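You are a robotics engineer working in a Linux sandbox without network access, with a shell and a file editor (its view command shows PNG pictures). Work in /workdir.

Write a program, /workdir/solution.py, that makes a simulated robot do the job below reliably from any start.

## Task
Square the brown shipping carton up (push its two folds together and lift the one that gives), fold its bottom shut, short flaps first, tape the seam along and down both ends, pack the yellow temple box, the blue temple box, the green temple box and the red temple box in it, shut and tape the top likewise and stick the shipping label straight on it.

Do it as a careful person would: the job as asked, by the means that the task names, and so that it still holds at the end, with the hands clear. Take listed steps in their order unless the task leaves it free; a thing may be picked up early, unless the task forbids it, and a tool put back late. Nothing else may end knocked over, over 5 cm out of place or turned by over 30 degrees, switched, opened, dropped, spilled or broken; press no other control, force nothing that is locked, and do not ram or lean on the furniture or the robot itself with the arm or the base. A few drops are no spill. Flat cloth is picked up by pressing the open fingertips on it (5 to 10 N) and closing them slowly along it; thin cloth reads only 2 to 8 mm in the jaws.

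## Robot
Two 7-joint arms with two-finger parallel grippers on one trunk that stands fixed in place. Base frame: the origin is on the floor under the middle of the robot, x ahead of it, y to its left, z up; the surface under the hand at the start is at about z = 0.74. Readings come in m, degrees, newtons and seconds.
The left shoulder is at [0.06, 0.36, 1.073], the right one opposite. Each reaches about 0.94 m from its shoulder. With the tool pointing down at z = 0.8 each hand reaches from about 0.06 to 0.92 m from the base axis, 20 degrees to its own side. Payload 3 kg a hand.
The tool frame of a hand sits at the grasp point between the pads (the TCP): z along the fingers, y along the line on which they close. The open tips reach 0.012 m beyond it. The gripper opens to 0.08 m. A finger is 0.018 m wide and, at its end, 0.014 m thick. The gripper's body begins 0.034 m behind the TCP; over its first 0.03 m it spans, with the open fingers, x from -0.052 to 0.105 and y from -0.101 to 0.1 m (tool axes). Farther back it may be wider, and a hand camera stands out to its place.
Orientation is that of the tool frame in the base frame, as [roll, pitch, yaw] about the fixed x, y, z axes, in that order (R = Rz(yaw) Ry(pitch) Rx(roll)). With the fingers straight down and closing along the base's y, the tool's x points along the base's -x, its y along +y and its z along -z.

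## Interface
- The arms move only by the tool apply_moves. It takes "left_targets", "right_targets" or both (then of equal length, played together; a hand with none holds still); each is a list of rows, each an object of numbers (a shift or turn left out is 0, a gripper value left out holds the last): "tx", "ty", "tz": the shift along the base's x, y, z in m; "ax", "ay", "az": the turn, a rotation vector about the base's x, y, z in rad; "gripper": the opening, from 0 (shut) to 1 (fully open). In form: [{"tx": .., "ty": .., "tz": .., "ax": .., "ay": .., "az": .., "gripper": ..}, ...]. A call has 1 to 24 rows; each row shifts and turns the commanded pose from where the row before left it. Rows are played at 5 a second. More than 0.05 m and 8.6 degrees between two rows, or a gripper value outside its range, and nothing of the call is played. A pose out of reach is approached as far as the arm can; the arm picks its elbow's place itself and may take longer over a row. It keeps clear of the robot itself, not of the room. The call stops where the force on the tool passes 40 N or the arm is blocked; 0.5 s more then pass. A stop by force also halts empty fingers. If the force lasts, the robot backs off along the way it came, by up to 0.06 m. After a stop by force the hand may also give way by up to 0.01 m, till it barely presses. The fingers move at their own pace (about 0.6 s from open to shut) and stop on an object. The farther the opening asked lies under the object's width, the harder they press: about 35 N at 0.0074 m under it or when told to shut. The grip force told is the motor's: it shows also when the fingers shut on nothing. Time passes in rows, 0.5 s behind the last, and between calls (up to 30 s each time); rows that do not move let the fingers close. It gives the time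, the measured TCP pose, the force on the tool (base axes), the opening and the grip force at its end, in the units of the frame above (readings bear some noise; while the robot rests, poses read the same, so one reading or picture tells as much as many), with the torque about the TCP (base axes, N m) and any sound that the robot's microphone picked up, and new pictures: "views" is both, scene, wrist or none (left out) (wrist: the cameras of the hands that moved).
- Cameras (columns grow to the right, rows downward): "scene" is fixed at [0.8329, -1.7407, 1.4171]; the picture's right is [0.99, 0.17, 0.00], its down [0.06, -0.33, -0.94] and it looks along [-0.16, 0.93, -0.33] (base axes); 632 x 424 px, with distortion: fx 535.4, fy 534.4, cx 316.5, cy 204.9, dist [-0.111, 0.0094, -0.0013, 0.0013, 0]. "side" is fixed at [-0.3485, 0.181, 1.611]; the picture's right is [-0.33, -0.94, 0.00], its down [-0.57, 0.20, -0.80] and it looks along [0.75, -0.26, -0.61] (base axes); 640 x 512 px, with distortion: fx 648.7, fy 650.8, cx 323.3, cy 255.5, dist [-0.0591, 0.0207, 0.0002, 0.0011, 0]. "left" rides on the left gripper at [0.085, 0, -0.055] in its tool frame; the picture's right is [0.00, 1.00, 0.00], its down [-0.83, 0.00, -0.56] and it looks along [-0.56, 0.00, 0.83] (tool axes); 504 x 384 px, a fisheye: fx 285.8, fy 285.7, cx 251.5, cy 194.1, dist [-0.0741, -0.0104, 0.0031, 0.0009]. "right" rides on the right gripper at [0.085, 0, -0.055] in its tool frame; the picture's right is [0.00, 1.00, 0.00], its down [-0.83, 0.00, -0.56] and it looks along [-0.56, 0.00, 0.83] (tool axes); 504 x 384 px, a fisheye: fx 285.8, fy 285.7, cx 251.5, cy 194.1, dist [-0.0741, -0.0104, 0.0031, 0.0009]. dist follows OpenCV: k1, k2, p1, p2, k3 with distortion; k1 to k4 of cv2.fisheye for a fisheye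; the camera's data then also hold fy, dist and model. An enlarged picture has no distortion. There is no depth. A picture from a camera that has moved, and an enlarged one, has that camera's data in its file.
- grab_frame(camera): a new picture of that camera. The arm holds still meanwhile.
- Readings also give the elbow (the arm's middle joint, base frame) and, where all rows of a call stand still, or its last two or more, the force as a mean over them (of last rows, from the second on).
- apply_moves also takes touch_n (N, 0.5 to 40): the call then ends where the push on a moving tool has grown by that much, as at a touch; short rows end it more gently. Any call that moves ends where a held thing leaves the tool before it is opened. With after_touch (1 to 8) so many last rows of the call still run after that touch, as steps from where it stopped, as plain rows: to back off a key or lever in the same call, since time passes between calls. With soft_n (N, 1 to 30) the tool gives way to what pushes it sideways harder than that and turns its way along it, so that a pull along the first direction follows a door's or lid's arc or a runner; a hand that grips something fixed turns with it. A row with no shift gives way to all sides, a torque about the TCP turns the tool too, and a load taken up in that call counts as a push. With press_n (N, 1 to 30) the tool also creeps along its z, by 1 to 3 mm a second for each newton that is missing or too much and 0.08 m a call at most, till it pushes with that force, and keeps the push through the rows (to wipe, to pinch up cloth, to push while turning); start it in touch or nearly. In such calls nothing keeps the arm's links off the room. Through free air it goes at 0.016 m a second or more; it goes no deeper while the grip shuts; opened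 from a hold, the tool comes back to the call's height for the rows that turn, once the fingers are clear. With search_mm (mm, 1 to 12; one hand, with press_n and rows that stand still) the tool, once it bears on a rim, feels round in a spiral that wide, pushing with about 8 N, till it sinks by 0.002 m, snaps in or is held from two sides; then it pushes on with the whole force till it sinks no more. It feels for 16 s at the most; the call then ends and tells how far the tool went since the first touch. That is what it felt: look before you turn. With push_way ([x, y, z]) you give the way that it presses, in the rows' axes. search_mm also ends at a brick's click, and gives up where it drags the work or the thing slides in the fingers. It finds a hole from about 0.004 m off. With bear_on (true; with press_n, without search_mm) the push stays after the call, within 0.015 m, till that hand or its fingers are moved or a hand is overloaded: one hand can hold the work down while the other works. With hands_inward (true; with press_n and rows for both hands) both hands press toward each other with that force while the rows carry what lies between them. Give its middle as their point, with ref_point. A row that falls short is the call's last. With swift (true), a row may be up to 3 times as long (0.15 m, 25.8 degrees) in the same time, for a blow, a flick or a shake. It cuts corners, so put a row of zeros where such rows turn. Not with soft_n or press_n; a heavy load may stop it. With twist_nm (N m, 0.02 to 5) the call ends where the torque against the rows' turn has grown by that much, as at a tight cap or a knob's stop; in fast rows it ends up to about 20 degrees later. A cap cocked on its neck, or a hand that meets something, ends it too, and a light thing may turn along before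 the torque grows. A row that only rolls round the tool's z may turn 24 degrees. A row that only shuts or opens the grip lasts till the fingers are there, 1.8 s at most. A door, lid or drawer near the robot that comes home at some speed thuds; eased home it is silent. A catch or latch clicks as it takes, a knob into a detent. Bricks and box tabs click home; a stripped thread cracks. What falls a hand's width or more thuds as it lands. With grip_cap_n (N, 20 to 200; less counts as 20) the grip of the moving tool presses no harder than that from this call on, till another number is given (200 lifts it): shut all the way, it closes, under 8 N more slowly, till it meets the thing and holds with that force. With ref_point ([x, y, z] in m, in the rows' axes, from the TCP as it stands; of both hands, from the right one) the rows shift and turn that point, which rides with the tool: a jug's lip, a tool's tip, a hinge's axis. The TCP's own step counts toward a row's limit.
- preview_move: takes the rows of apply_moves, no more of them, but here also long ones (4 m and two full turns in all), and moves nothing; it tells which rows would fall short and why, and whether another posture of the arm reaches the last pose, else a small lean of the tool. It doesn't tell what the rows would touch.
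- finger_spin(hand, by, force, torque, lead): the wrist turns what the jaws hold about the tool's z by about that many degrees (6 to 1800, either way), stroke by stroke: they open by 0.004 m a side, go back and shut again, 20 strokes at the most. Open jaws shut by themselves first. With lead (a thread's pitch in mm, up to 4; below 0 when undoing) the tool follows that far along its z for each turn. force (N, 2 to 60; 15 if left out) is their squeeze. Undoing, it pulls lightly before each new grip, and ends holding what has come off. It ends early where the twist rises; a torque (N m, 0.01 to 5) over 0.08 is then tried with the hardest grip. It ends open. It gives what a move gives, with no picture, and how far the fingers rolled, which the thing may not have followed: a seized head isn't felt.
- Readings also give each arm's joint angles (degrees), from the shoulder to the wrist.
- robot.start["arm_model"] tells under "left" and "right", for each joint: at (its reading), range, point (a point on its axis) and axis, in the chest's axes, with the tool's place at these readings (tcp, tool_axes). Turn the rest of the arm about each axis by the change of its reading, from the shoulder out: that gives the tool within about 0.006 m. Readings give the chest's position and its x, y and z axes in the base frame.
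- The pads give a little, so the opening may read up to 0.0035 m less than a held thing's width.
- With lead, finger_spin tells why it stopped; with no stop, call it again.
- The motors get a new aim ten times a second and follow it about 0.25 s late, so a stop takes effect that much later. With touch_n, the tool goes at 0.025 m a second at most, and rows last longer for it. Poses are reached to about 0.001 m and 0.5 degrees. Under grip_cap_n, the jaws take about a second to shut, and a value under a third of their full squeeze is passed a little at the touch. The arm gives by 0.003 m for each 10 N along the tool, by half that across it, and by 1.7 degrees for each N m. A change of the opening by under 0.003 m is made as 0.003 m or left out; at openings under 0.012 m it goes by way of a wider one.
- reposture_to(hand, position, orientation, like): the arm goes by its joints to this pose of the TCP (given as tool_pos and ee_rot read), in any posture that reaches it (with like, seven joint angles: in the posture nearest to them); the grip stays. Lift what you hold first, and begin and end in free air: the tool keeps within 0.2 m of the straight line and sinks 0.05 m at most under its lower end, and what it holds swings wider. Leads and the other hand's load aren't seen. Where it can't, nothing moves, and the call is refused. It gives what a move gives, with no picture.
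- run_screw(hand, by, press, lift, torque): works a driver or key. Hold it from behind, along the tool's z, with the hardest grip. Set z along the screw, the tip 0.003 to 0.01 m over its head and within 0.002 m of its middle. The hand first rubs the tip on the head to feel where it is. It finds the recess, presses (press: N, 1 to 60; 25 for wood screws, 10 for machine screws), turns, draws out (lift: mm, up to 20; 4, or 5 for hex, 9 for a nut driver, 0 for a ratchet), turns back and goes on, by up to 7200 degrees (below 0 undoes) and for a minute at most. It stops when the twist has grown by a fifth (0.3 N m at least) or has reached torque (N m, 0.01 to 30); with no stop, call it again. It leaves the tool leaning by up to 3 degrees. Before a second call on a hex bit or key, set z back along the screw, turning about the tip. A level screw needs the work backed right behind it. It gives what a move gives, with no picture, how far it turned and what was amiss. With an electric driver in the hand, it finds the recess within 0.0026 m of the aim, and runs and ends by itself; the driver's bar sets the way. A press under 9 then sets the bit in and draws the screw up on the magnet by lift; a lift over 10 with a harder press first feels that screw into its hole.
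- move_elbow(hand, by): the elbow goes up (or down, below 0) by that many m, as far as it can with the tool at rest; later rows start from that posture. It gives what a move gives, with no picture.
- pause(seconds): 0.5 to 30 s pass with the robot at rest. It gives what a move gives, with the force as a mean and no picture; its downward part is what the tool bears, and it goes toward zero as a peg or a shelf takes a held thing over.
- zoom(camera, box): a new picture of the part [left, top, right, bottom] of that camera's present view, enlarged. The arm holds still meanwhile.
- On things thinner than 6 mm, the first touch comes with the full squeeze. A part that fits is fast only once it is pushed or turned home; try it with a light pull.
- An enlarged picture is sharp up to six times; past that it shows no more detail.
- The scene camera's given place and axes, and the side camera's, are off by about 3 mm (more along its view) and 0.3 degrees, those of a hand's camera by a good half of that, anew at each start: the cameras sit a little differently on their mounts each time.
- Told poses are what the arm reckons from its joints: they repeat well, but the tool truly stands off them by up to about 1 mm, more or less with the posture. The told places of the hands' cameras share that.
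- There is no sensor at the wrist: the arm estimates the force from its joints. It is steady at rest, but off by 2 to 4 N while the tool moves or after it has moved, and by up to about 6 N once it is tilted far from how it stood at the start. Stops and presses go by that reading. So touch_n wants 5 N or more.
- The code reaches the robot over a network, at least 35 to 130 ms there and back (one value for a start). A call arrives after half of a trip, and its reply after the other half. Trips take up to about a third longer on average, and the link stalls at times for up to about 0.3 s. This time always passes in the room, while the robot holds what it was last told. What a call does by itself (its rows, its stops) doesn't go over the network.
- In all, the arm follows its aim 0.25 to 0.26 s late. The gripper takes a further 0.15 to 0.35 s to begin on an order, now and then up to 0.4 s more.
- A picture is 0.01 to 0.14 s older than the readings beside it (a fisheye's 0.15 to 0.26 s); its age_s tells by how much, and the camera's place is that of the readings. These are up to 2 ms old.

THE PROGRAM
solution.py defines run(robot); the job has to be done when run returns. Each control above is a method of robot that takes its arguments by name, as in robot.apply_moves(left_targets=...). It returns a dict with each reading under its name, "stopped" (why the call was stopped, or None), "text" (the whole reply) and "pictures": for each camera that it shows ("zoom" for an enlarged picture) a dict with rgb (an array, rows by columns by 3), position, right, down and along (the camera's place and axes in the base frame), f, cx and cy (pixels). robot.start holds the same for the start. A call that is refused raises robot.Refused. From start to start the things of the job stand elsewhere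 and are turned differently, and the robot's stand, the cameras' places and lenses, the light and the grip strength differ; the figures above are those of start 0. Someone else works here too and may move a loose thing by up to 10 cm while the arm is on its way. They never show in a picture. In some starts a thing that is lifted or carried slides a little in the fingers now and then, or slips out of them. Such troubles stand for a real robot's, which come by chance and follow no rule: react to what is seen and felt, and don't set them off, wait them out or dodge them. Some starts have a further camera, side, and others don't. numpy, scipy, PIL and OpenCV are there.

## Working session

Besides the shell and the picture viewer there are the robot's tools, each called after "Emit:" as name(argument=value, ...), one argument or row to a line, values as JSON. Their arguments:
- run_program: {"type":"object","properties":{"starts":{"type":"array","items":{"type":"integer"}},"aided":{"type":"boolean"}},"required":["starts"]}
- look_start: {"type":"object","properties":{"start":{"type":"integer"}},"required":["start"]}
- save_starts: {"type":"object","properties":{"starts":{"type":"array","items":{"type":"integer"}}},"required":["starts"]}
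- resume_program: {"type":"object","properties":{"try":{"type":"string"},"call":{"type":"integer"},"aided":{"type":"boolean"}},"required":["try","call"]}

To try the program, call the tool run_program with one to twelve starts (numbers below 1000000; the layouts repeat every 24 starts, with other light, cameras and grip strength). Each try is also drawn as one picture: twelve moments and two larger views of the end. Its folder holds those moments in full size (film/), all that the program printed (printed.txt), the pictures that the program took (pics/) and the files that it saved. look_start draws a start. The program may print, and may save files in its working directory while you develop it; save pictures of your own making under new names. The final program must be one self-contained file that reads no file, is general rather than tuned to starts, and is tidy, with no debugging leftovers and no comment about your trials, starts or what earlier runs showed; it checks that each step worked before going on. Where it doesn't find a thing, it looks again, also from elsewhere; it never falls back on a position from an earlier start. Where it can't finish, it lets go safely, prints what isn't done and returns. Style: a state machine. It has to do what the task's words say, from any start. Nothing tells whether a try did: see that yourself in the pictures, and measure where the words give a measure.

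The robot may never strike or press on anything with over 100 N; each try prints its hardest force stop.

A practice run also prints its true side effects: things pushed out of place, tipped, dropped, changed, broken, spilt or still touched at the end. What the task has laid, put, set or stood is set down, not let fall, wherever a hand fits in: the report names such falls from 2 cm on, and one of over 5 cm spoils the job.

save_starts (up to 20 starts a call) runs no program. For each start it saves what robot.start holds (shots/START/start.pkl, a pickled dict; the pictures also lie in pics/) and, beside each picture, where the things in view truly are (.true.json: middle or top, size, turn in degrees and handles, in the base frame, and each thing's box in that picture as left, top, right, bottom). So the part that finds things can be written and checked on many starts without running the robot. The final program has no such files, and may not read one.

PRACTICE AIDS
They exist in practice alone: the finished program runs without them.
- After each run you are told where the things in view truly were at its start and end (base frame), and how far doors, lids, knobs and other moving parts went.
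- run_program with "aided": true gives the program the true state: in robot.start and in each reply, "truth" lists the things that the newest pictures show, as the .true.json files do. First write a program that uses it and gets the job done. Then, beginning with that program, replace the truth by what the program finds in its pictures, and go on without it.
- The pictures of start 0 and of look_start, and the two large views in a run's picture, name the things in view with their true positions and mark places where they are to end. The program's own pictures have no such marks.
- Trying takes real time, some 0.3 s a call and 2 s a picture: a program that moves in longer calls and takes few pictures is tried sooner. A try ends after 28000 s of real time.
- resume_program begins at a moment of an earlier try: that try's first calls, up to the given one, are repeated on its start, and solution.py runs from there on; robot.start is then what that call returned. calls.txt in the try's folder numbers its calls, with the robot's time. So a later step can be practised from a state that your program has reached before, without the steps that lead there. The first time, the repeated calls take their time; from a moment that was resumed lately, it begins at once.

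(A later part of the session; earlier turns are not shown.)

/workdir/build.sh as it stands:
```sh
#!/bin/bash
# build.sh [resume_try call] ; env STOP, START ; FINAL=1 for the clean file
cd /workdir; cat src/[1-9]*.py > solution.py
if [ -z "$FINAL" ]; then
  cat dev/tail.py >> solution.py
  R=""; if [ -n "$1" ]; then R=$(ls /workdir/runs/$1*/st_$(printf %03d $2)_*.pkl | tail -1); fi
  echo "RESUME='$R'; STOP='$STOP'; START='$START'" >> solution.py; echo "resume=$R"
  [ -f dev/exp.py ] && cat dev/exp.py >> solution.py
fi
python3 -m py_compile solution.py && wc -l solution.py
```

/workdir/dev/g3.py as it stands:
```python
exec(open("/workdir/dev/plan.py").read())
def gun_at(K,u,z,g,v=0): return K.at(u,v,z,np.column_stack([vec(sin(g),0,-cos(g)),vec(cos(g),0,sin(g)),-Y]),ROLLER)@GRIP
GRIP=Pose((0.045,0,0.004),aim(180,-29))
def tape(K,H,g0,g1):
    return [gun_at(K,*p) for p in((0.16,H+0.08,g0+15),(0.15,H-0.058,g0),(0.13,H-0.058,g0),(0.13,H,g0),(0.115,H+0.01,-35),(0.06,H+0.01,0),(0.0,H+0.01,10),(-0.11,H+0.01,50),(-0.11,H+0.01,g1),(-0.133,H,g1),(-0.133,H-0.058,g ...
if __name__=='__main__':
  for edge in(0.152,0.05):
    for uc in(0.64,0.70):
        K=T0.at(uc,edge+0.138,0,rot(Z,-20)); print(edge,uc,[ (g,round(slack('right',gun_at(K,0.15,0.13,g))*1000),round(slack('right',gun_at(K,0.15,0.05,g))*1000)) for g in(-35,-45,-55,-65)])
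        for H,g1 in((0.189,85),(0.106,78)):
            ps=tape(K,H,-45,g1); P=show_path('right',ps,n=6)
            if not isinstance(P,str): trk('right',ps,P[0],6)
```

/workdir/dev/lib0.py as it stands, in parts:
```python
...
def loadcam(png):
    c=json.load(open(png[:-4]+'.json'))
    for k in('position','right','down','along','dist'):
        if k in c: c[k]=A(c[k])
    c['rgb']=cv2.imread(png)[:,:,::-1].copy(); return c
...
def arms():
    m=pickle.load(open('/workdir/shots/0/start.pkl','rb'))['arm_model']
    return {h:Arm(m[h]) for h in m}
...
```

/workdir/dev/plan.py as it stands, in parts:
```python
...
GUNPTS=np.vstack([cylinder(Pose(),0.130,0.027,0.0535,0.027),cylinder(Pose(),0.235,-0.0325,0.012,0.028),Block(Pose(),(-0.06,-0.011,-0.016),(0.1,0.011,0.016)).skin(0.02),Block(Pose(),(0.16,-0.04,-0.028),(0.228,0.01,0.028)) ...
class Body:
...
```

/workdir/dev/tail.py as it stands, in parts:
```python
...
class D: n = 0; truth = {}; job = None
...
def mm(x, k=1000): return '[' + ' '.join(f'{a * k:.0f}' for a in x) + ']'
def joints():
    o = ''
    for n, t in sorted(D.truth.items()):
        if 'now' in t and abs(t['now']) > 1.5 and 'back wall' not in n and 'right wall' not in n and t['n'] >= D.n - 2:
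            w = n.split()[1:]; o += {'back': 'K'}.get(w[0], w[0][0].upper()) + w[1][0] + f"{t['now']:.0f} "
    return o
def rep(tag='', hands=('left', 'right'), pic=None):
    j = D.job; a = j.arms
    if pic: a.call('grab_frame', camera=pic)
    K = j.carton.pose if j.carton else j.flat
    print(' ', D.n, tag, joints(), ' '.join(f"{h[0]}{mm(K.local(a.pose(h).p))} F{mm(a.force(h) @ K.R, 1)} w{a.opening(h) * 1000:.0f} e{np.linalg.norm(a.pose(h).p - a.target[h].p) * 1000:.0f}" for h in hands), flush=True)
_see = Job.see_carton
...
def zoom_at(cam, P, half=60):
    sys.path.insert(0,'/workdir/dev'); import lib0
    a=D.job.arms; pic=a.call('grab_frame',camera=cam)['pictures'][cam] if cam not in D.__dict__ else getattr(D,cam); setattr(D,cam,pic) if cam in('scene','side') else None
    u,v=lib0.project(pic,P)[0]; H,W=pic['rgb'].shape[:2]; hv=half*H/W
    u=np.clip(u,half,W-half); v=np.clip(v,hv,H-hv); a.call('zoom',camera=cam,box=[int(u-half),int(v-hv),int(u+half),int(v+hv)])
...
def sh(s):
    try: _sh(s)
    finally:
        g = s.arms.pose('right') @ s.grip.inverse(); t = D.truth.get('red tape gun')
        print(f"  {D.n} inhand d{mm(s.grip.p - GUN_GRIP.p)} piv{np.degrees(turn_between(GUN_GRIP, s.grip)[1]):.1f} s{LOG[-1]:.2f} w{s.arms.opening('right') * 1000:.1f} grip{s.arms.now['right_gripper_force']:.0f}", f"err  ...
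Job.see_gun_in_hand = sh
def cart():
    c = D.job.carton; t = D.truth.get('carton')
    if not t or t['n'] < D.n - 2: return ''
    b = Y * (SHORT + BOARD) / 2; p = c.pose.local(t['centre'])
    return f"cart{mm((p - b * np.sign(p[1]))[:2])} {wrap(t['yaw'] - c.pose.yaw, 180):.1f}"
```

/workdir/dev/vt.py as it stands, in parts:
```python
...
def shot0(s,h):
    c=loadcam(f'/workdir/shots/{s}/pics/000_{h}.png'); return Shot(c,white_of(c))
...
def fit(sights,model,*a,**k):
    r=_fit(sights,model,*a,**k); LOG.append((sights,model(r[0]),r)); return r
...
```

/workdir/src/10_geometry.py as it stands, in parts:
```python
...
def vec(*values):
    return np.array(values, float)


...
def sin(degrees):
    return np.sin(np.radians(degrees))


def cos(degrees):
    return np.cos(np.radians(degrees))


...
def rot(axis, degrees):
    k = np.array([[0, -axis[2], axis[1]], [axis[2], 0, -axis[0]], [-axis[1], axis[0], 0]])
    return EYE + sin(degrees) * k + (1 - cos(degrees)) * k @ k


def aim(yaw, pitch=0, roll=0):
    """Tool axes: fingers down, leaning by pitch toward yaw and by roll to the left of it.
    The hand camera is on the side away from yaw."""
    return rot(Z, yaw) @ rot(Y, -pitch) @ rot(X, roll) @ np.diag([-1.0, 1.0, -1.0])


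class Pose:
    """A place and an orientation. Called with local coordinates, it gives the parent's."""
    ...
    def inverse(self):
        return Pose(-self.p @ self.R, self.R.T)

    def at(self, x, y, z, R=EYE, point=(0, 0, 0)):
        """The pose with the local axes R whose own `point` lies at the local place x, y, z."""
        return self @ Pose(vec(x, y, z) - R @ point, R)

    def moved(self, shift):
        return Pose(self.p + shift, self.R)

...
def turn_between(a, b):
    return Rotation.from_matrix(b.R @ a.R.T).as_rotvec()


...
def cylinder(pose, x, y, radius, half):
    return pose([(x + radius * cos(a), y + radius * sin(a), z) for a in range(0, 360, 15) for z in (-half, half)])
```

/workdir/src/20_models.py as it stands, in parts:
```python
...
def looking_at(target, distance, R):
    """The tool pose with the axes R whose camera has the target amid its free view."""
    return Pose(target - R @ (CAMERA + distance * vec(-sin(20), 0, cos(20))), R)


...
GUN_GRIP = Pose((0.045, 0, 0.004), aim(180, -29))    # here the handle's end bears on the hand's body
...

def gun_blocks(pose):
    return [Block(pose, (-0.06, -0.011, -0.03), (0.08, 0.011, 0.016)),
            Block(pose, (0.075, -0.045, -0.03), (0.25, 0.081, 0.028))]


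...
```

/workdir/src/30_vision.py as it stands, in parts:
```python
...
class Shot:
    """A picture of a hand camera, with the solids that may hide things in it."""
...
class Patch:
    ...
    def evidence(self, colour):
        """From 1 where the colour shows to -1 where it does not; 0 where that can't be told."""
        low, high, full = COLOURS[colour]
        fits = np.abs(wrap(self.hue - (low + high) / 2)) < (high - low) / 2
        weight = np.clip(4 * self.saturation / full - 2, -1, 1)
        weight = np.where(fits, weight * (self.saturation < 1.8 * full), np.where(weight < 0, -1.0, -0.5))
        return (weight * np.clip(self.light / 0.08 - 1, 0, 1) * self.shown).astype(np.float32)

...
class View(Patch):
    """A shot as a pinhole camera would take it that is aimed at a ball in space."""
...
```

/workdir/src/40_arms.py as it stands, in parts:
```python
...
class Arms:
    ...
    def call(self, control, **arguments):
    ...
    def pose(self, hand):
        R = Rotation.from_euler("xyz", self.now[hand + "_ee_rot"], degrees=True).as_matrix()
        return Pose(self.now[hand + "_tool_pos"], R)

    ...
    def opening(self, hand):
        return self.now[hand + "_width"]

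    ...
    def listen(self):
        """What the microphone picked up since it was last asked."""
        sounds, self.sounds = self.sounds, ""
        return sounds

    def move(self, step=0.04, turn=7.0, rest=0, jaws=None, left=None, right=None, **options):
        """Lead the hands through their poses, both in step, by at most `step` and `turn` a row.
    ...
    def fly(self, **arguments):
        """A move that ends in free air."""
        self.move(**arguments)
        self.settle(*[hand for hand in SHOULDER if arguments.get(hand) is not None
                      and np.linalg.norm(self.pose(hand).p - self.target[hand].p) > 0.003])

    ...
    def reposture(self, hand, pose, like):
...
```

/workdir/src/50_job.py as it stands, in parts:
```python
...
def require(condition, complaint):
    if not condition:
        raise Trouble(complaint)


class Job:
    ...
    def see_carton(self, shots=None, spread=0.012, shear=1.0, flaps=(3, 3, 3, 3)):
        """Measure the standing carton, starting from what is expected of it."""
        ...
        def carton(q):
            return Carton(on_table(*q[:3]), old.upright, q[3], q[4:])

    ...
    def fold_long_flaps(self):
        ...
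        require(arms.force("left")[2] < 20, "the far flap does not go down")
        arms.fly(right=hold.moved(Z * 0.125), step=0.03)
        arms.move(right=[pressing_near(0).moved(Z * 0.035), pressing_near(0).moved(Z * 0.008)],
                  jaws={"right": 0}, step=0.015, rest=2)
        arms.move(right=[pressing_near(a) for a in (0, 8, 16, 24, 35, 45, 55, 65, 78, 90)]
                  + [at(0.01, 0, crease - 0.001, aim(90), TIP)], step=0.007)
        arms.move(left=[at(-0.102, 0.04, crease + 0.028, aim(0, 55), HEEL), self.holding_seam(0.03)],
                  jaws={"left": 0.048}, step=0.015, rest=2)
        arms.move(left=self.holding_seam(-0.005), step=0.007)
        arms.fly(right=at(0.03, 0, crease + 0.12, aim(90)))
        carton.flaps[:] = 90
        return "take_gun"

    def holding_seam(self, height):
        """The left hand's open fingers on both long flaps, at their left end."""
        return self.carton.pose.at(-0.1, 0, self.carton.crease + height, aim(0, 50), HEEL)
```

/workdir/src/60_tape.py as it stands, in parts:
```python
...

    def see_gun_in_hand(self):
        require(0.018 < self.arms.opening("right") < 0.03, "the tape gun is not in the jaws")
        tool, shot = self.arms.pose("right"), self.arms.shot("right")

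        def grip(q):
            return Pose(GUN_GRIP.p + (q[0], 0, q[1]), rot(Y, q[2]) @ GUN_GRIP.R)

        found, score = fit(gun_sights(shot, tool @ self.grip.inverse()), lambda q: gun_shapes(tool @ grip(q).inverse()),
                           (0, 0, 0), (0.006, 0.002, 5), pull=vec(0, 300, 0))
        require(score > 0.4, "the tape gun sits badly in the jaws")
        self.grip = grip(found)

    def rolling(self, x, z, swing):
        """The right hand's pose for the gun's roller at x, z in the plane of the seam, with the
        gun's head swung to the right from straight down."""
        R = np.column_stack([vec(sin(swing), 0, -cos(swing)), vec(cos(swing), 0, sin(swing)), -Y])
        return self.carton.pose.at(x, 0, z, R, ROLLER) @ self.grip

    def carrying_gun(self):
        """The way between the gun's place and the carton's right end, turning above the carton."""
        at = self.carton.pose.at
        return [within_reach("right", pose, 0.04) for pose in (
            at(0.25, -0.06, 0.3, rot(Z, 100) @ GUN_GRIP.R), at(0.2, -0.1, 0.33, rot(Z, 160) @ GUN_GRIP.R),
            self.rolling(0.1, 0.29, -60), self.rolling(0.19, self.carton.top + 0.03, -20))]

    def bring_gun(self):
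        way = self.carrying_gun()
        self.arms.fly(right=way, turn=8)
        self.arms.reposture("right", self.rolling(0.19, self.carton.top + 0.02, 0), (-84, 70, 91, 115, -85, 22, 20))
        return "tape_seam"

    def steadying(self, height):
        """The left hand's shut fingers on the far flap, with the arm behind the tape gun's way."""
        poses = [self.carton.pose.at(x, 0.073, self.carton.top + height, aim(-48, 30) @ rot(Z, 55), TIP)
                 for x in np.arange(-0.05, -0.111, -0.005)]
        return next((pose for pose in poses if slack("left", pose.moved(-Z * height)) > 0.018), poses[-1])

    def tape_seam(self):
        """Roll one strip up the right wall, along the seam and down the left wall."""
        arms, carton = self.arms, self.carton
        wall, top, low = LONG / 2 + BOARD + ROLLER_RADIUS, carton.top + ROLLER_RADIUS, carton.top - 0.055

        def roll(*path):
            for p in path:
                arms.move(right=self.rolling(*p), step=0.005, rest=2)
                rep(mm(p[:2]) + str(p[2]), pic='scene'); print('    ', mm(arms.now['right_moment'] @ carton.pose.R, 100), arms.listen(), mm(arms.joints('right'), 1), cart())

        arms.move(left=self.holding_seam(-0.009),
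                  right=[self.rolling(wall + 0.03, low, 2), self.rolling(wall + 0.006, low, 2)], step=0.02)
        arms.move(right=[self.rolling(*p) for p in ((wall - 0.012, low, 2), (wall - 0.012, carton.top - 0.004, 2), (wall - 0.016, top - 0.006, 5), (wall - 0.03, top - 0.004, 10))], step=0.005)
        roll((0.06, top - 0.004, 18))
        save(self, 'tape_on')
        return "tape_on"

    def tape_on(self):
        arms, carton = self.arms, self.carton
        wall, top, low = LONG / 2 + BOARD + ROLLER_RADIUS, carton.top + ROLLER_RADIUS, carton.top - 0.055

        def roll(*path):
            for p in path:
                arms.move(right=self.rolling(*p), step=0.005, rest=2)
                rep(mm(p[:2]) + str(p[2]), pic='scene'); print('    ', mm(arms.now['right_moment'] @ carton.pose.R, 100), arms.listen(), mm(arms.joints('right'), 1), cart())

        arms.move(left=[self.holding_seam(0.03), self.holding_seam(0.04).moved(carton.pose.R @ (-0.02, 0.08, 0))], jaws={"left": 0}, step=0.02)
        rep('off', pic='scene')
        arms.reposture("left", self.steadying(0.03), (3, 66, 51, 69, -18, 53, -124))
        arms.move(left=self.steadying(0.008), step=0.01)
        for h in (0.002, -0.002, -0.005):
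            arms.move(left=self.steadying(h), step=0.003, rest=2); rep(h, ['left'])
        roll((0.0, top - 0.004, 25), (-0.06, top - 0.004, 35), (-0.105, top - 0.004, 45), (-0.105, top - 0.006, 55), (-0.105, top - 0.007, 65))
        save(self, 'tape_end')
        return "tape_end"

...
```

View /workdir/dev/m.png

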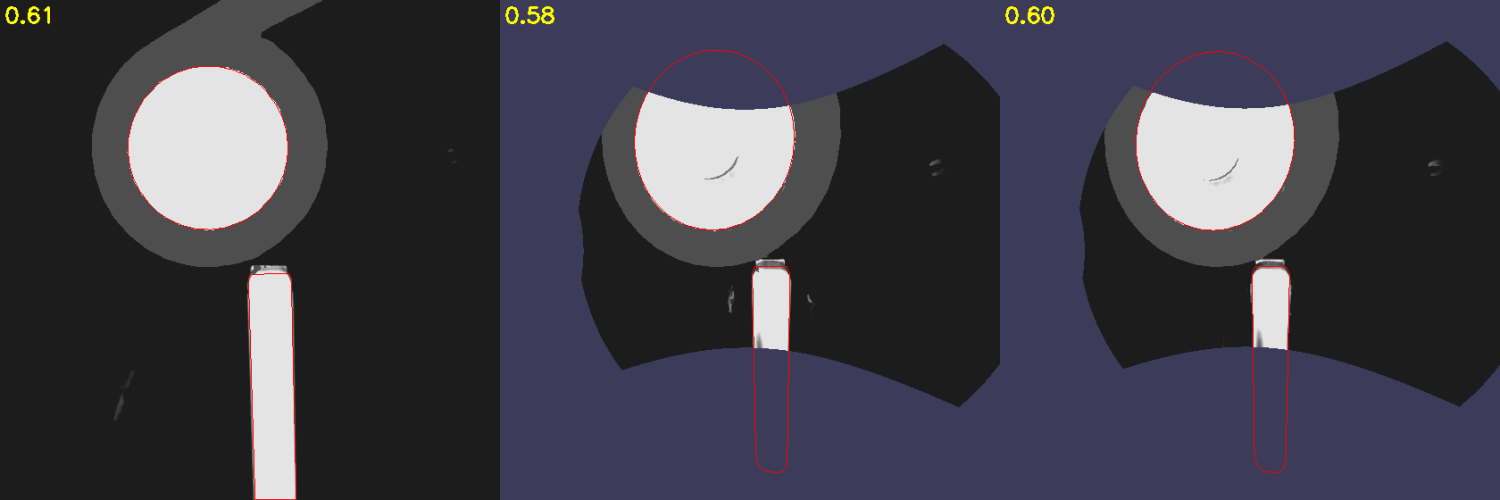

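```bash
cd /workdir; cat > dev/v2.py <<'E'
exec(open('/workdir/dev/vt.py').read())
WH=shot0(3,'right').white
def load(tag):
    if tag=='046':
        pic=loadcam('/workdir/runs/046_start3/pics/121_right.png'); s=Shot(pic,WH); s.last_row=360
        s0,t0,_=load('2'); return s,s.pose@(s0.pose.inverse()@t0),None
    pic,p,R,t=pickle.load(open(f'/workdir/runs/047_start3/seat_{tag}.pkl','rb')); s=Shot(pic,WH); s.last_row=360; return s,Pose(p,R),t
def red(pose,m=(0.1315,0.0268,0.0364,0.0229,0.0696,0.0109,0.0128,0.0077)):
    x,y,r,h,front,half,top,rr=m
    ring=[(sg*(half-rr+rr*cos(t)),top-rr+rr*sin(t),t) for t in(0,30,60,90) for sg in(-1,1)]
    return [pose([(a if a<0 else front-rr+rr*cos(t),c,n) for c,n,t in ring for a in(-0.06,1)]+[(a,c,-0.012) for a in(-0.06,front) for c in(-half,half)]),
            pose([(x+r*cos(a),y+r*sin(a),h) for a in range(0,360,10)])]
for tag,true in(('2',0),('3',-1.7),('c0',-1.3),('c1',-1.2),('c2',-1.4),('c3',-1.5),('4',1.4),('5',1.7),('046',3.3)):
    s,tool,t=load(tag); g=tool@GUN_GRIP.inverse(); v=View(s,g(0.095,0.015,0.02),0.065); sights=[(v,v.evidence('red'))]
    def seat(q): return g.at(0.045+q[0],q[3],q[1],rot(Y,-q[2])@rot(Z,q[4]),(0.045,0,0))
    o=f'{tag} true {true}'
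    for pull in(0,30,150,1000):
        q,sc=fit(sights,lambda q:red(seat(q)),(0,0,0,0,0),(0.006,0.003,3,0.001,1),pull=vec(0,pull,0,30,30),rounds=30)
        o+=f' | a{q[0]*1000:.1f} n{q[1]*1000:.1f} p{q[2]:.1f} {sc:.2f}'
    print(o)
E
time python3 dev/v2.py
```

```text
2 true 0 | a-2.6 n0.3 p-0.7 0.62 | a-2.6 n0.3 p-0.7 0.62 | a-2.6 n0.3 p-0.7 0.62 | a-2.4 n-0.0 p-0.5 0.62
3 true -1.7 | a-2.1 n-0.4 p-1.8 0.61 | a-2.1 n-0.3 p-1.8 0.61 | a-2.3 n0.0 p-2.0 0.62 | a-2.3 n-0.0 p-2.1 0.61
c0 true -1.3 | a-1.8 n-0.2 p-1.8 0.58 | a-1.8 n-0.1 p-1.9 0.58 | a-1.8 n-0.2 p-1.8 0.58 | a-1.8 n-0.1 p-1.9 0.58
c1 true -1.2 | a-2.0 n-0.9 p-1.5 0.55 | a-2.1 n-0.4 p-1.8 0.56 | a-2.2 n-0.3 p-1.8 0.56 | a-2.1 n-0.1 p-1.9 0.56
c2 true -1.4 | a-1.7 n-3.4 p-0.9 0.66 | a-1.9 n-2.4 p-1.4 0.67 | a-2.1 n-1.0 p-2.1 0.68 | a-2.4 n-0.2 p-2.7 0.68
c3 true -1.5 | a-2.5 n-3.3 p-0.8 0.63 | a-2.7 n-1.9 p-1.6 0.64 | a-2.9 n-0.9 p-2.2 0.65 | a-3.0 n-0.2 p-2.5 0.65
4 true 1.4 | a-2.6 n-3.2 p1.5 0.61 | a-2.6 n-2.9 p1.4 0.61 | a-3.0 n-1.0 p0.3 0.62 | a-3.3 n-0.1 p-0.2 0.62
5 true 1.7 | a-3.2 n-3.6 p2.2 0.60 | a-3.4 n-2.2 p1.2 0.61 | a-3.6 n-1.2 p0.6 0.61 | a-4.0 n-0.2 p0.1 0.61
046 true 3.3 | a7.7 n-3.8 p4.1 0.66 | a7.3 n-2.7 p3.4 0.66 | a7.0 n-1.3 p2.5 0.66 | a6.6 n-0.3 p1.8 0.66
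real	0m40.337s
user	0m38.142s
sys	0m0.407s
```

```bash
cd /workdir; python3 - <<'E'
import cv2,glob,numpy as np
fs=sorted(glob.glob('runs/044_start3/film/*'))[-2:]
ims=[cv2.imread(f) for f in fs]; print(ims[0].shape)
cv2.imwrite('dev/m.png',np.hstack([cv2.resize(i[0:220,220:480],None,fx=2.6,fy=2.6,interpolation=cv2.INTER_CUBIC) for i in ims]))
E
cat > dev/g8.py <<'E'
exec(open("/workdir/dev/g3.py").read().split("if __name__")[0])
G=GRIP.inverse()(GUNPTS)
for ql,qr in(([0,59,52,74,-17,53,-122],[-83,40,115,142,-120,45,65]),([0,59,52,74,-17,53,-122],[-87,45,108,138,-117,32,57])):
    a,b=Body('left',vec(*ql),0.0),Body('right',vec(*qr),0.022,G)
    print(a.ta.query(b.a)[0].min()-0.12,a.ta.query(b.h)[0].min()-0.06,a.th.query(b.a)[0].min()-0.06,a.th.query(b.h)[0].min(),b.tg.query(a.a)[0].min()-0.06,b.tg.query(a.h)[0].min())
E
python3 dev/g8.py; tail -3 runs/044_start3/calls.txt | cut -c1-400
```

```text
(400, 640, 3)
0.1654656260563392 0.07282971845496364 0.2054740033976002 0.08913673912993018 0.061634406385623314 0.028451876284563804
0.19072285290990237 0.08301357487573116 0.195855415442524 0.07850176201308587 0.08304823413502646 0.03529376766861254
102 219.7 s apply_moves
103 219.8 s grab_frame
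104 224.1 s apply_moves
```

View /workdir/dev/m.png

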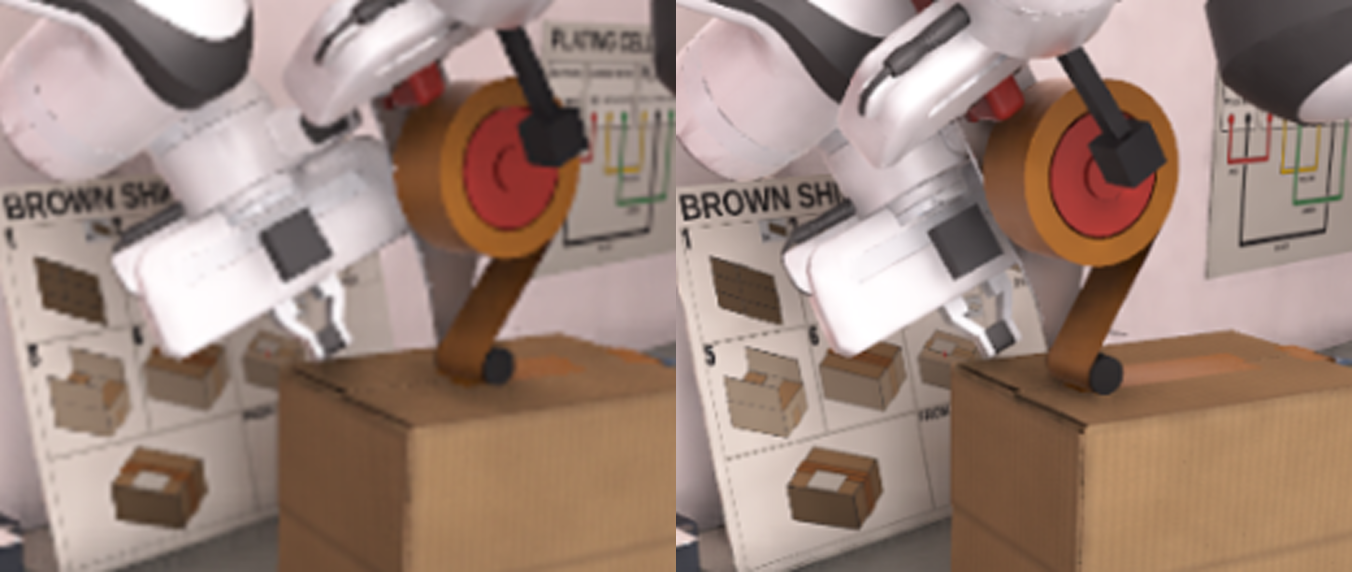

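```bash
cd /workdir; rm dev/exp.py; python3 - <<'E'
s=open('src/20_models.py').read()
s=s.replace('''def gun_blocks(pose):''','''def gun_red_shapes(pose):
    """The rounded handle and the face of the roll's hub."""
    rounding = [(0.0619 + 0.0077 * cos(t), side * (0.0032 + 0.0077 * cos(t)), 0.0051 + 0.0077 * sin(t))
                for t in (0, 30, 60, 90) for side in (-1, 1)]
    return [pose(rounding + [(-0.06, y, z) for _, y, z in rounding]),
            cylinder(pose.at(0, 0, 0.0229), 0.1315, 0.0268, 0.0364, 0)]


def gun_blocks(pose):''')
open('src/20_models.py','w').write(s)

s=open('src/50_job.py').read()
s=s.replace('''        arms.move(left=self.holding_seam(-0.005), step=0.007)
        arms.fly(right=at(0.03, 0, crease + 0.12, aim(90)))
        carton.flaps[:] = 90
''','''        arms.move(left=self.holding_seam(-0.008), step=0.007)
        arms.fly(right=[at(0.02, 0, crease + 0.06, aim(90)), looking_at(carton.pose(0.04, 0, crease), 0.3, aim(carton.pose.yaw + 90, 20))], rest=1)
        carton.flaps[:] = 90
        self.see_carton([arms.shot("right")], spread=0.006, flaps=(1, 0, 1, 0))
''')
open('src/50_job.py','w').write(s)

s=open('src/60_tape.py').read()
a=s.index("    def see_gun_in_hand(self):"); b=s.index("    def rolling(self")
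s=s[:a]+'''    def see_gun_in_hand(self):
        """Measure how the gun sits in the jaws: it may slide and tilt between the pads."""
        require(0.018 < self.arms.opening("right") < 0.03, "the tape gun is not in the jaws")
        shot = self.arms.shot("right")
        shot.last_row = 360
        ideal, pads = self.arms.pose("right") @ GUN_GRIP.inverse(), GUN_GRIP.p

        def seat(q):
            return ideal.at(*(pads + q[:3]), rot(Y, q[3]) @ rot(Z, q[4]), pads)

        view = View(shot, ideal(0.095, 0.015, 0.02), 0.07)
        found, score = fit([(view, view.evidence("red"))], lambda q: gun_red_shapes(seat(q)), np.zeros(5),
                           (0.007, 0.001, 0.003, 3, 1), pull=vec(0, 30, 30, 0, 30), rounds=30)
        require(score > 0.35, "the tape gun sits badly in the jaws")
        self.grip = seat(found * (1, 0, 1, 1, 0)).inverse() @ self.arms.pose("right")

'''+s[b:]
a=s.index("    def carrying_gun(self):"); b=s.index("    def steadying(self")
s=s[:a]+'''    def carrying_gun(self):
        """Poses and postures from the gun's place to the carton's right end; the elbow swings over."""
        at = self.carton.pose.at
        return [(at(0.27, -0.04, 0.28, rot(Z, 100) @ GUN_GRIP.R), (30, 35, -55, 95, 70, 55, 95)),
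                (at(0.24, -0.08, 0.33, rot(Z, 125) @ GUN_GRIP.R), (-15, 10, 0, 105, 35, 55, 85)),
                (at(0.24, -0.08, 0.33, rot(Z, 160) @ GUN_GRIP.R), (-65, 30, 60, 100, 0, 80, 70)),
                (self.rolling(0.13, 0.27, -60), (-80, 55, 80, 100, 25, 42, -30)),
                (self.rolling(0.18, 0.22, -20), (-82, 65, 88, 110, -20, 22, -30)),
                (self.rolling(0.19, 0.21, 2), (-84, 68, 90, 116, -80, 20, 10))]

    def bring_gun(self):
        for pose, like in self.carrying_gun():
            self.arms.reposture("right", pose, like)
        return "tape_seam"

'''+s[b:]
s=s.replace('''        arms.move(left=self.holding_seam(-0.009),
                  right=[self.rolling(wall + 0.03, low, 2), self.rolling(wall + 0.006, low, 2)], step=0.02)
        arms.move(right=[self.rolling(*p) for p in ((wall - 0.012, low, 2), (wall - 0.012, carton.top - 0.004, 2), (wall - 0.016, top - 0.006, 5), (wall - 0.03, top - 0.004, 10))], step=0.005)
        roll((0.06, top - 0.004, 18))
''','''        arms.move(right=self.rolling(wall + 0.03, low, 2), step=0.02, rest=1)
        self.see_gun_in_hand()
        arms.move(right=self.rolling(wall + 0.006, low, 2), step=0.01)
        roll((wall - 0.008, low, 2), (wall - 0.008, low + 0.025, 2), (wall - 0.008, carton.top - 0.004, 2), (wall - 0.012, top - 0.006, 5), (wall - 0.03, top - 0.004, 10))
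        self.see_gun_in_hand()
        roll((0.06, top - 0.004, 18))
''')
s=s.replace('''        arms.move(left=[self.holding_seam(0.03), self.holding_seam(0.04).moved(carton.pose.R @ (-0.02, 0.08, 0))], jaws={"left": 0}, step=0.02)
        rep('off', pic='scene')
        arms.reposture("left", self.steadying(0.03), (3, 66, 51, 69, -18, 53, -124))
        arms.move(left=self.steadying(0.008), step=0.01)
        for h in (0.002, -0.002, -0.005):
''','''        aside = self.steadying(0.08).moved(carton.pose.R @ (-0.04, 0.01, 0))
        arms.move(left=arms.target["left"].moved(Z * 0.04), step=0.015)
        arms.fly(left=aside, jaws={"left": 0})
        rep('off', pic='scene')
        arms.reposture("left", aside, (-3, 56, 55, 78, -18, 57, -122))
        arms.move(left=[self.steadying(0.03), self.steadying(0.01)], step=0.015)
        for h in (0.003, -0.002):
''')
s=s.replace("roll((0.0, top - 0.004, 25), (-0.06, top - 0.004, 35), (-0.105","roll((0.0, top - 0.004, 25), (-0.02, top - 0.004, 28), (-0.04, top - 0.004, 31))\n        zoom_at('scene', carton.pose(-0.08, 0, 0.3), 90); zoom_at('side', carton.pose(-0.08, 0, 0.3), 120)\n        roll((-0.06, top - 0.004, 35), (-0.105")
s=s.replace("rep(mm(p[:2]) + str(p[2]), pic='scene'); print('    ', mm(arms.now['right_moment'] @ carton.pose.R, 100), arms.listen(), mm(arms.joints('right'), 1), cart())","arms.call('grab_frame', camera='scene'); rep(mm(p[:2]) + str(p[2]) + ' M' + mm(arms.now['right_moment'] @ carton.pose.R, 100) + ' ' + arms.listen().strip() + ' ' + cart(), jt=False)")
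open('src/60_tape.py','w').write(s)
s=open('dev/tail.py').read()
s=s.replace("pic=None):\n    j = D.job","pic=None, jt=True):\n    j = D.job").replace("print(' ', D.n, tag, joints(),","print(' ', D.n, tag, joints() if jt else '',")
s=s.replace("piv{np.degrees(turn_between(GUN_GRIP, s.grip)[1]):.1f}","piv{np.degrees(turn_between(GUN_GRIP, s.grip)[1]):.1f}")
open('dev/tail.py','w').write(s)
E
./build.sh 044 60
```

```text
resume=/workdir/runs/044_start3/st_060_fold_long_flaps.pkl
1179 solution.py
```

Emit:
resume_program(
  try="044_start3",
  call=60,
  aided=true,
)

```text
start 3: the program ran to its end; ended at 240 s after 69 calls; force stops 1, the hardest at 40 N; side effects: ship carton back bottom is still touched; ship gun is still touched; picture: runs/048_start3/film.png
truly, at the start (base frame, m): brown shipping carton middle [0.645, -0.168, 0.742], turned -45.0 degrees; yellow temple box middle [0.457, -0.094, 0.757], turned 47.0 degrees; brown shipping carton inside top [0.613, -0.2, 0.828], turned -45.0 degrees; blue temple box middle [0.401, -0.038, 0.757], turned 43.0 degrees; green temple box middle [0.564, 0.012, 0.757], turned 46.0 degrees; red temple box middle [0.507, 0.068, 0.757], turned 43.0 degrees; shipping label middle [0.634, 0.139, 0.815], turned -45.0 degrees; label feeder middle [0.653, 0.158, 0.777], turned -45.0 degrees; brown shipping carton left bottom flap middle [0.556, -0.207, 0.749], turned to 0.0 degrees (shut 90.0, open 0.0); brown shipping carton front bottom flap middle [0.578, -0.235, 0.742], turned to 0.0 degrees (shut 90.0, open 0.0); brown shipping carton left wall middle [0.62, -0.144, 0.749], turned to 2.0 degrees (shut 90.0, open 0.0); brown shipping carton back bottom flap middle [0.699, -0.355, 0.752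], turned to 0.0 degrees (shut 90.0, open 0.0); brown shipping carton left top flap middle [0.684, -0.08, 0.749], turned to 0.0 degrees (shut 90.0, open 0.0); brown shipping carton front top flap middle [0.711, -0.102, 0.742], turned to 0.0 degrees (shut 90.0, open 0.0); brown shipping carton right bottom flap middle [0.726, -0.377, 0.745], turned to -0.0 degrees (shut 90.0, open 0.0); brown shipping carton back wall middle [0.765, -0.289, 0.752], turned to 178.0 degrees (shut 90.0, open 0.0)
truly, at the end (base frame, m): brown shipping carton middle [0.55, -0.261, 0.876], turned -58.0 degrees; yellow temple box middle [0.457, -0.094, 0.757], turned 47.0 degrees; brown shipping carton inside top [0.624, -0.216, 0.921], turned -58.0 degrees; blue temple box middle [0.401, -0.038, 0.757], turned 43.0 degrees; green temple box middle [0.564, 0.012, 0.757], turned 46.0 degrees; red temple box middle [0.507, 0.068, 0.757], turned 43.0 degrees; shipping label middle [0.634, 0.139, 0.815], turned -45.0 degrees; brown shipping carton back bottom flap middle [0.665, -0.198, 0.927], turned to 90.1 degrees (shut 90.0, open 0.0); red tape gun middle [0.561, -0.125, 1.084], turned -54.0 degrees; brown shipping carton left bottom flap middle [0.583, -0.152, 0.923], turned to 90.0 degrees (shut 90.0, open 0.0); brown shipping carton back wall middle [0.702, -0.176, 0.876], turned to 92.3 degrees (shut 90.0, open 0.0); brown shipping carton left wall middle [0.562, -0.115, 0.876], turned to 87.7 degrees (shut 90.0, open 0.0); brown shipping carton front bottom flap middle [0.587, -0.239, 0.927], turned to 90.3 degrees (shut 90.0, open 0.0); brown shipping carton right bottom flap middle [0.669, -0.285, 0.923], turned to 90.0 degrees (shut 90.0, open 0.0); brown shipping carton back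 top flap middle [0.7, -0.177, 0.783], turned to 2.9 degrees (shut 90.0, open 0.0); brown shipping carton left top flap middle [0.562, -0.114, 0.787], turned to -1.1 degrees (shut 90.0, open 0.0)
truly, parts that move: brown shipping carton left bottom flap turns from 90 (shut) to 0 (open) degrees: 0 at the start, -0.3 to 130.6 on the way, 90 at the end; brown shipping carton front bottom flap turns from 90 (shut) to 0 (open) degrees: 0 at the start, -1.4 to 90.3 on the way, 90.3 at the end; brown shipping carton left wall turns from 90 (shut) to 0 (open) degrees: 2 at the start, 2 to 131.1 on the way, 87.7 at the end; brown shipping carton back bottom flap turns from 90 (shut) to 0 (open) degrees: 0 at the start, -1.4 to 90.3 on the way, 90.1 at the end; brown shipping carton left top flap turns from 90 (shut) to 0 (open) degrees: 0 at the start, -1.3 to 0 on the way, -1.1 at the end; brown shipping carton front top flap turns from 90 (shut) to 0 (open) degrees: 0 at the start, -2.5 to 1.7 on the way, -1.1 at the end; brown shipping carton right bottom flap turns from 90 (shut) to 0 (open) degrees: -0 at the start, -0.1 to 131.6 on the way, 90 at the end; brown shipping carton back wall turns from 90 (shut) to 0 (open) degrees: 178 at the start, 48.9 to 178 on the way, 92.3 at the end
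60 fold_long_flaps t=121 real=0
  73 see d[-1 2] y-58.9 sh88 fl[90 90 90 90] s0.66 err[2 -1] 0.9 Kb90 Kt4 Fb90 Ft-2 Lb90 Lw88 Rb90 
73 take_gun t=150 real=31
  75 gun y54 moved[3 2 0] slack-65 s0.51 
  81 gun y25 moved[-21 24 0] slack16 s0.55 
  87 inhand d[2 -0 2] piv-0.5 s0.55 w22.0 grip22 err h[-1 0 2] c[-1 -1 1]
87 bring_gun t=179 real=66
93 tape_seam t=194 real=90
  95 inhand d[2 0 3] piv-0.3 s0.56 w22.0 grip22 err h[0 -0 4] c[0 -1 3]
  98 [128 134]2 M[-0 -74 -30]  cart[-1 -1] -0.1  l[-100 -1 203] F[-4 -0 16] w48 e9 r[156 -8 323] F[4 1 -5] w22 e3
  100 [128 159]2 M[-33 -70 -31]  cart[-1 -1] -0.1  l[-100 -1 203] F[-4 -0 16] w48 e9 r[155 -8 348] F[5 0 -5] w22 e2
  102 [128 185]2 M[-31 -57 -39]  cart[-1 -1] -0.1  l[-100 -1 203] F[-4 -0 16] w48 e9 r[155 -7 374] F[5 0 -5] w22 e2
  104 [124 195]5 M[-13 -55 -35] rip cart[-1 -1] -0.1  l[-100 -1 203] F[-4 -0 16] w48 e9 r[141 -7 385] F[3 1 -4] w22 e1
  106 [106 197]10 M[-36 -12 -8]  cart[-1 -1] -0.1  l[-100 -1 203] F[-3 0 16] w48 e9 r[105 -8 391] F[2 2 6] w22 e4
  107 inhand d[2 0 4] piv1.0 s0.53 w21.8 grip22 err h[1 -0 5] c[0 -1 3]
  109 [60 197]18 M[-35 -38 -8] rip, rip cart[-1 -1] -0.1  l[-100 -1 203] F[-3 0 16] w48 e9 r[32 -8 389] F[2 4 4] w22 e4
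109 tape_on t=214 real=128
  112 off Kb90 Kt3 Fb90 Lb90 Lw88 Rb90  l[-92 88 281] F[0 -1 -1] w0 e3 r[32 -8 389] F[0 1 4] w22 e4
  115 0.003 Kb90 Kt2 Fb90 Lb90 Lw88 Rb90  l[-54 77 207] F[-2 -2 5] w0 e5
  116 -0.002 Kb90 Kt3 Fb90 Lb90 Lw88 Rb90  l[-55 78 206] F[-3 -2 13] w0 e9
  118 [0 197]25 M[-15 -50 -23] rip, rip, rip cart[-1 -1] -0.1  l[-54 78 206] F[-3 -1 13] w0 e8 r[-51 -8 384] F[1 -0 2] w22 e4
  120 [-20 197]28 M[-15 -69 -15] rip cart[-1 -1] -0.1  l[-54 78 206] F[-3 -1 13] w0 e8 r[-80 -7 380] F[2 0 4] w22 e3
  122 [-40 197]31 M[-21 -58 -25] rip cart[-1 -1] -0.1  l[-54 78 206] F[-2 -1 13] w0 e8 r[-109 -7 377] F[2 1 5] w22 e2
  128 [-60 197]35 M[21 -15 -11] rip cart[-1 3] -0.1  l[-54 82 206] F[2 -1 13] w0 e9 r[-137 -10 373] F[11 -10 5] w22 e6
129 TROUBLE stopped in row 6 (right hand): the force on the tool passed its limit at 40 N (the readings are from after the stop); the commanded pose is now the measured one ['tape_on:1054', 'roll:1041', 'move:587']
  129  Kb90 Kt3 Fb90 Lb90 Lw88 Rb90  l[-54 85 206] F[-0 -0 1] w0 e11 r[-154 -11 370] F[1 2 -2] w22 e0
```

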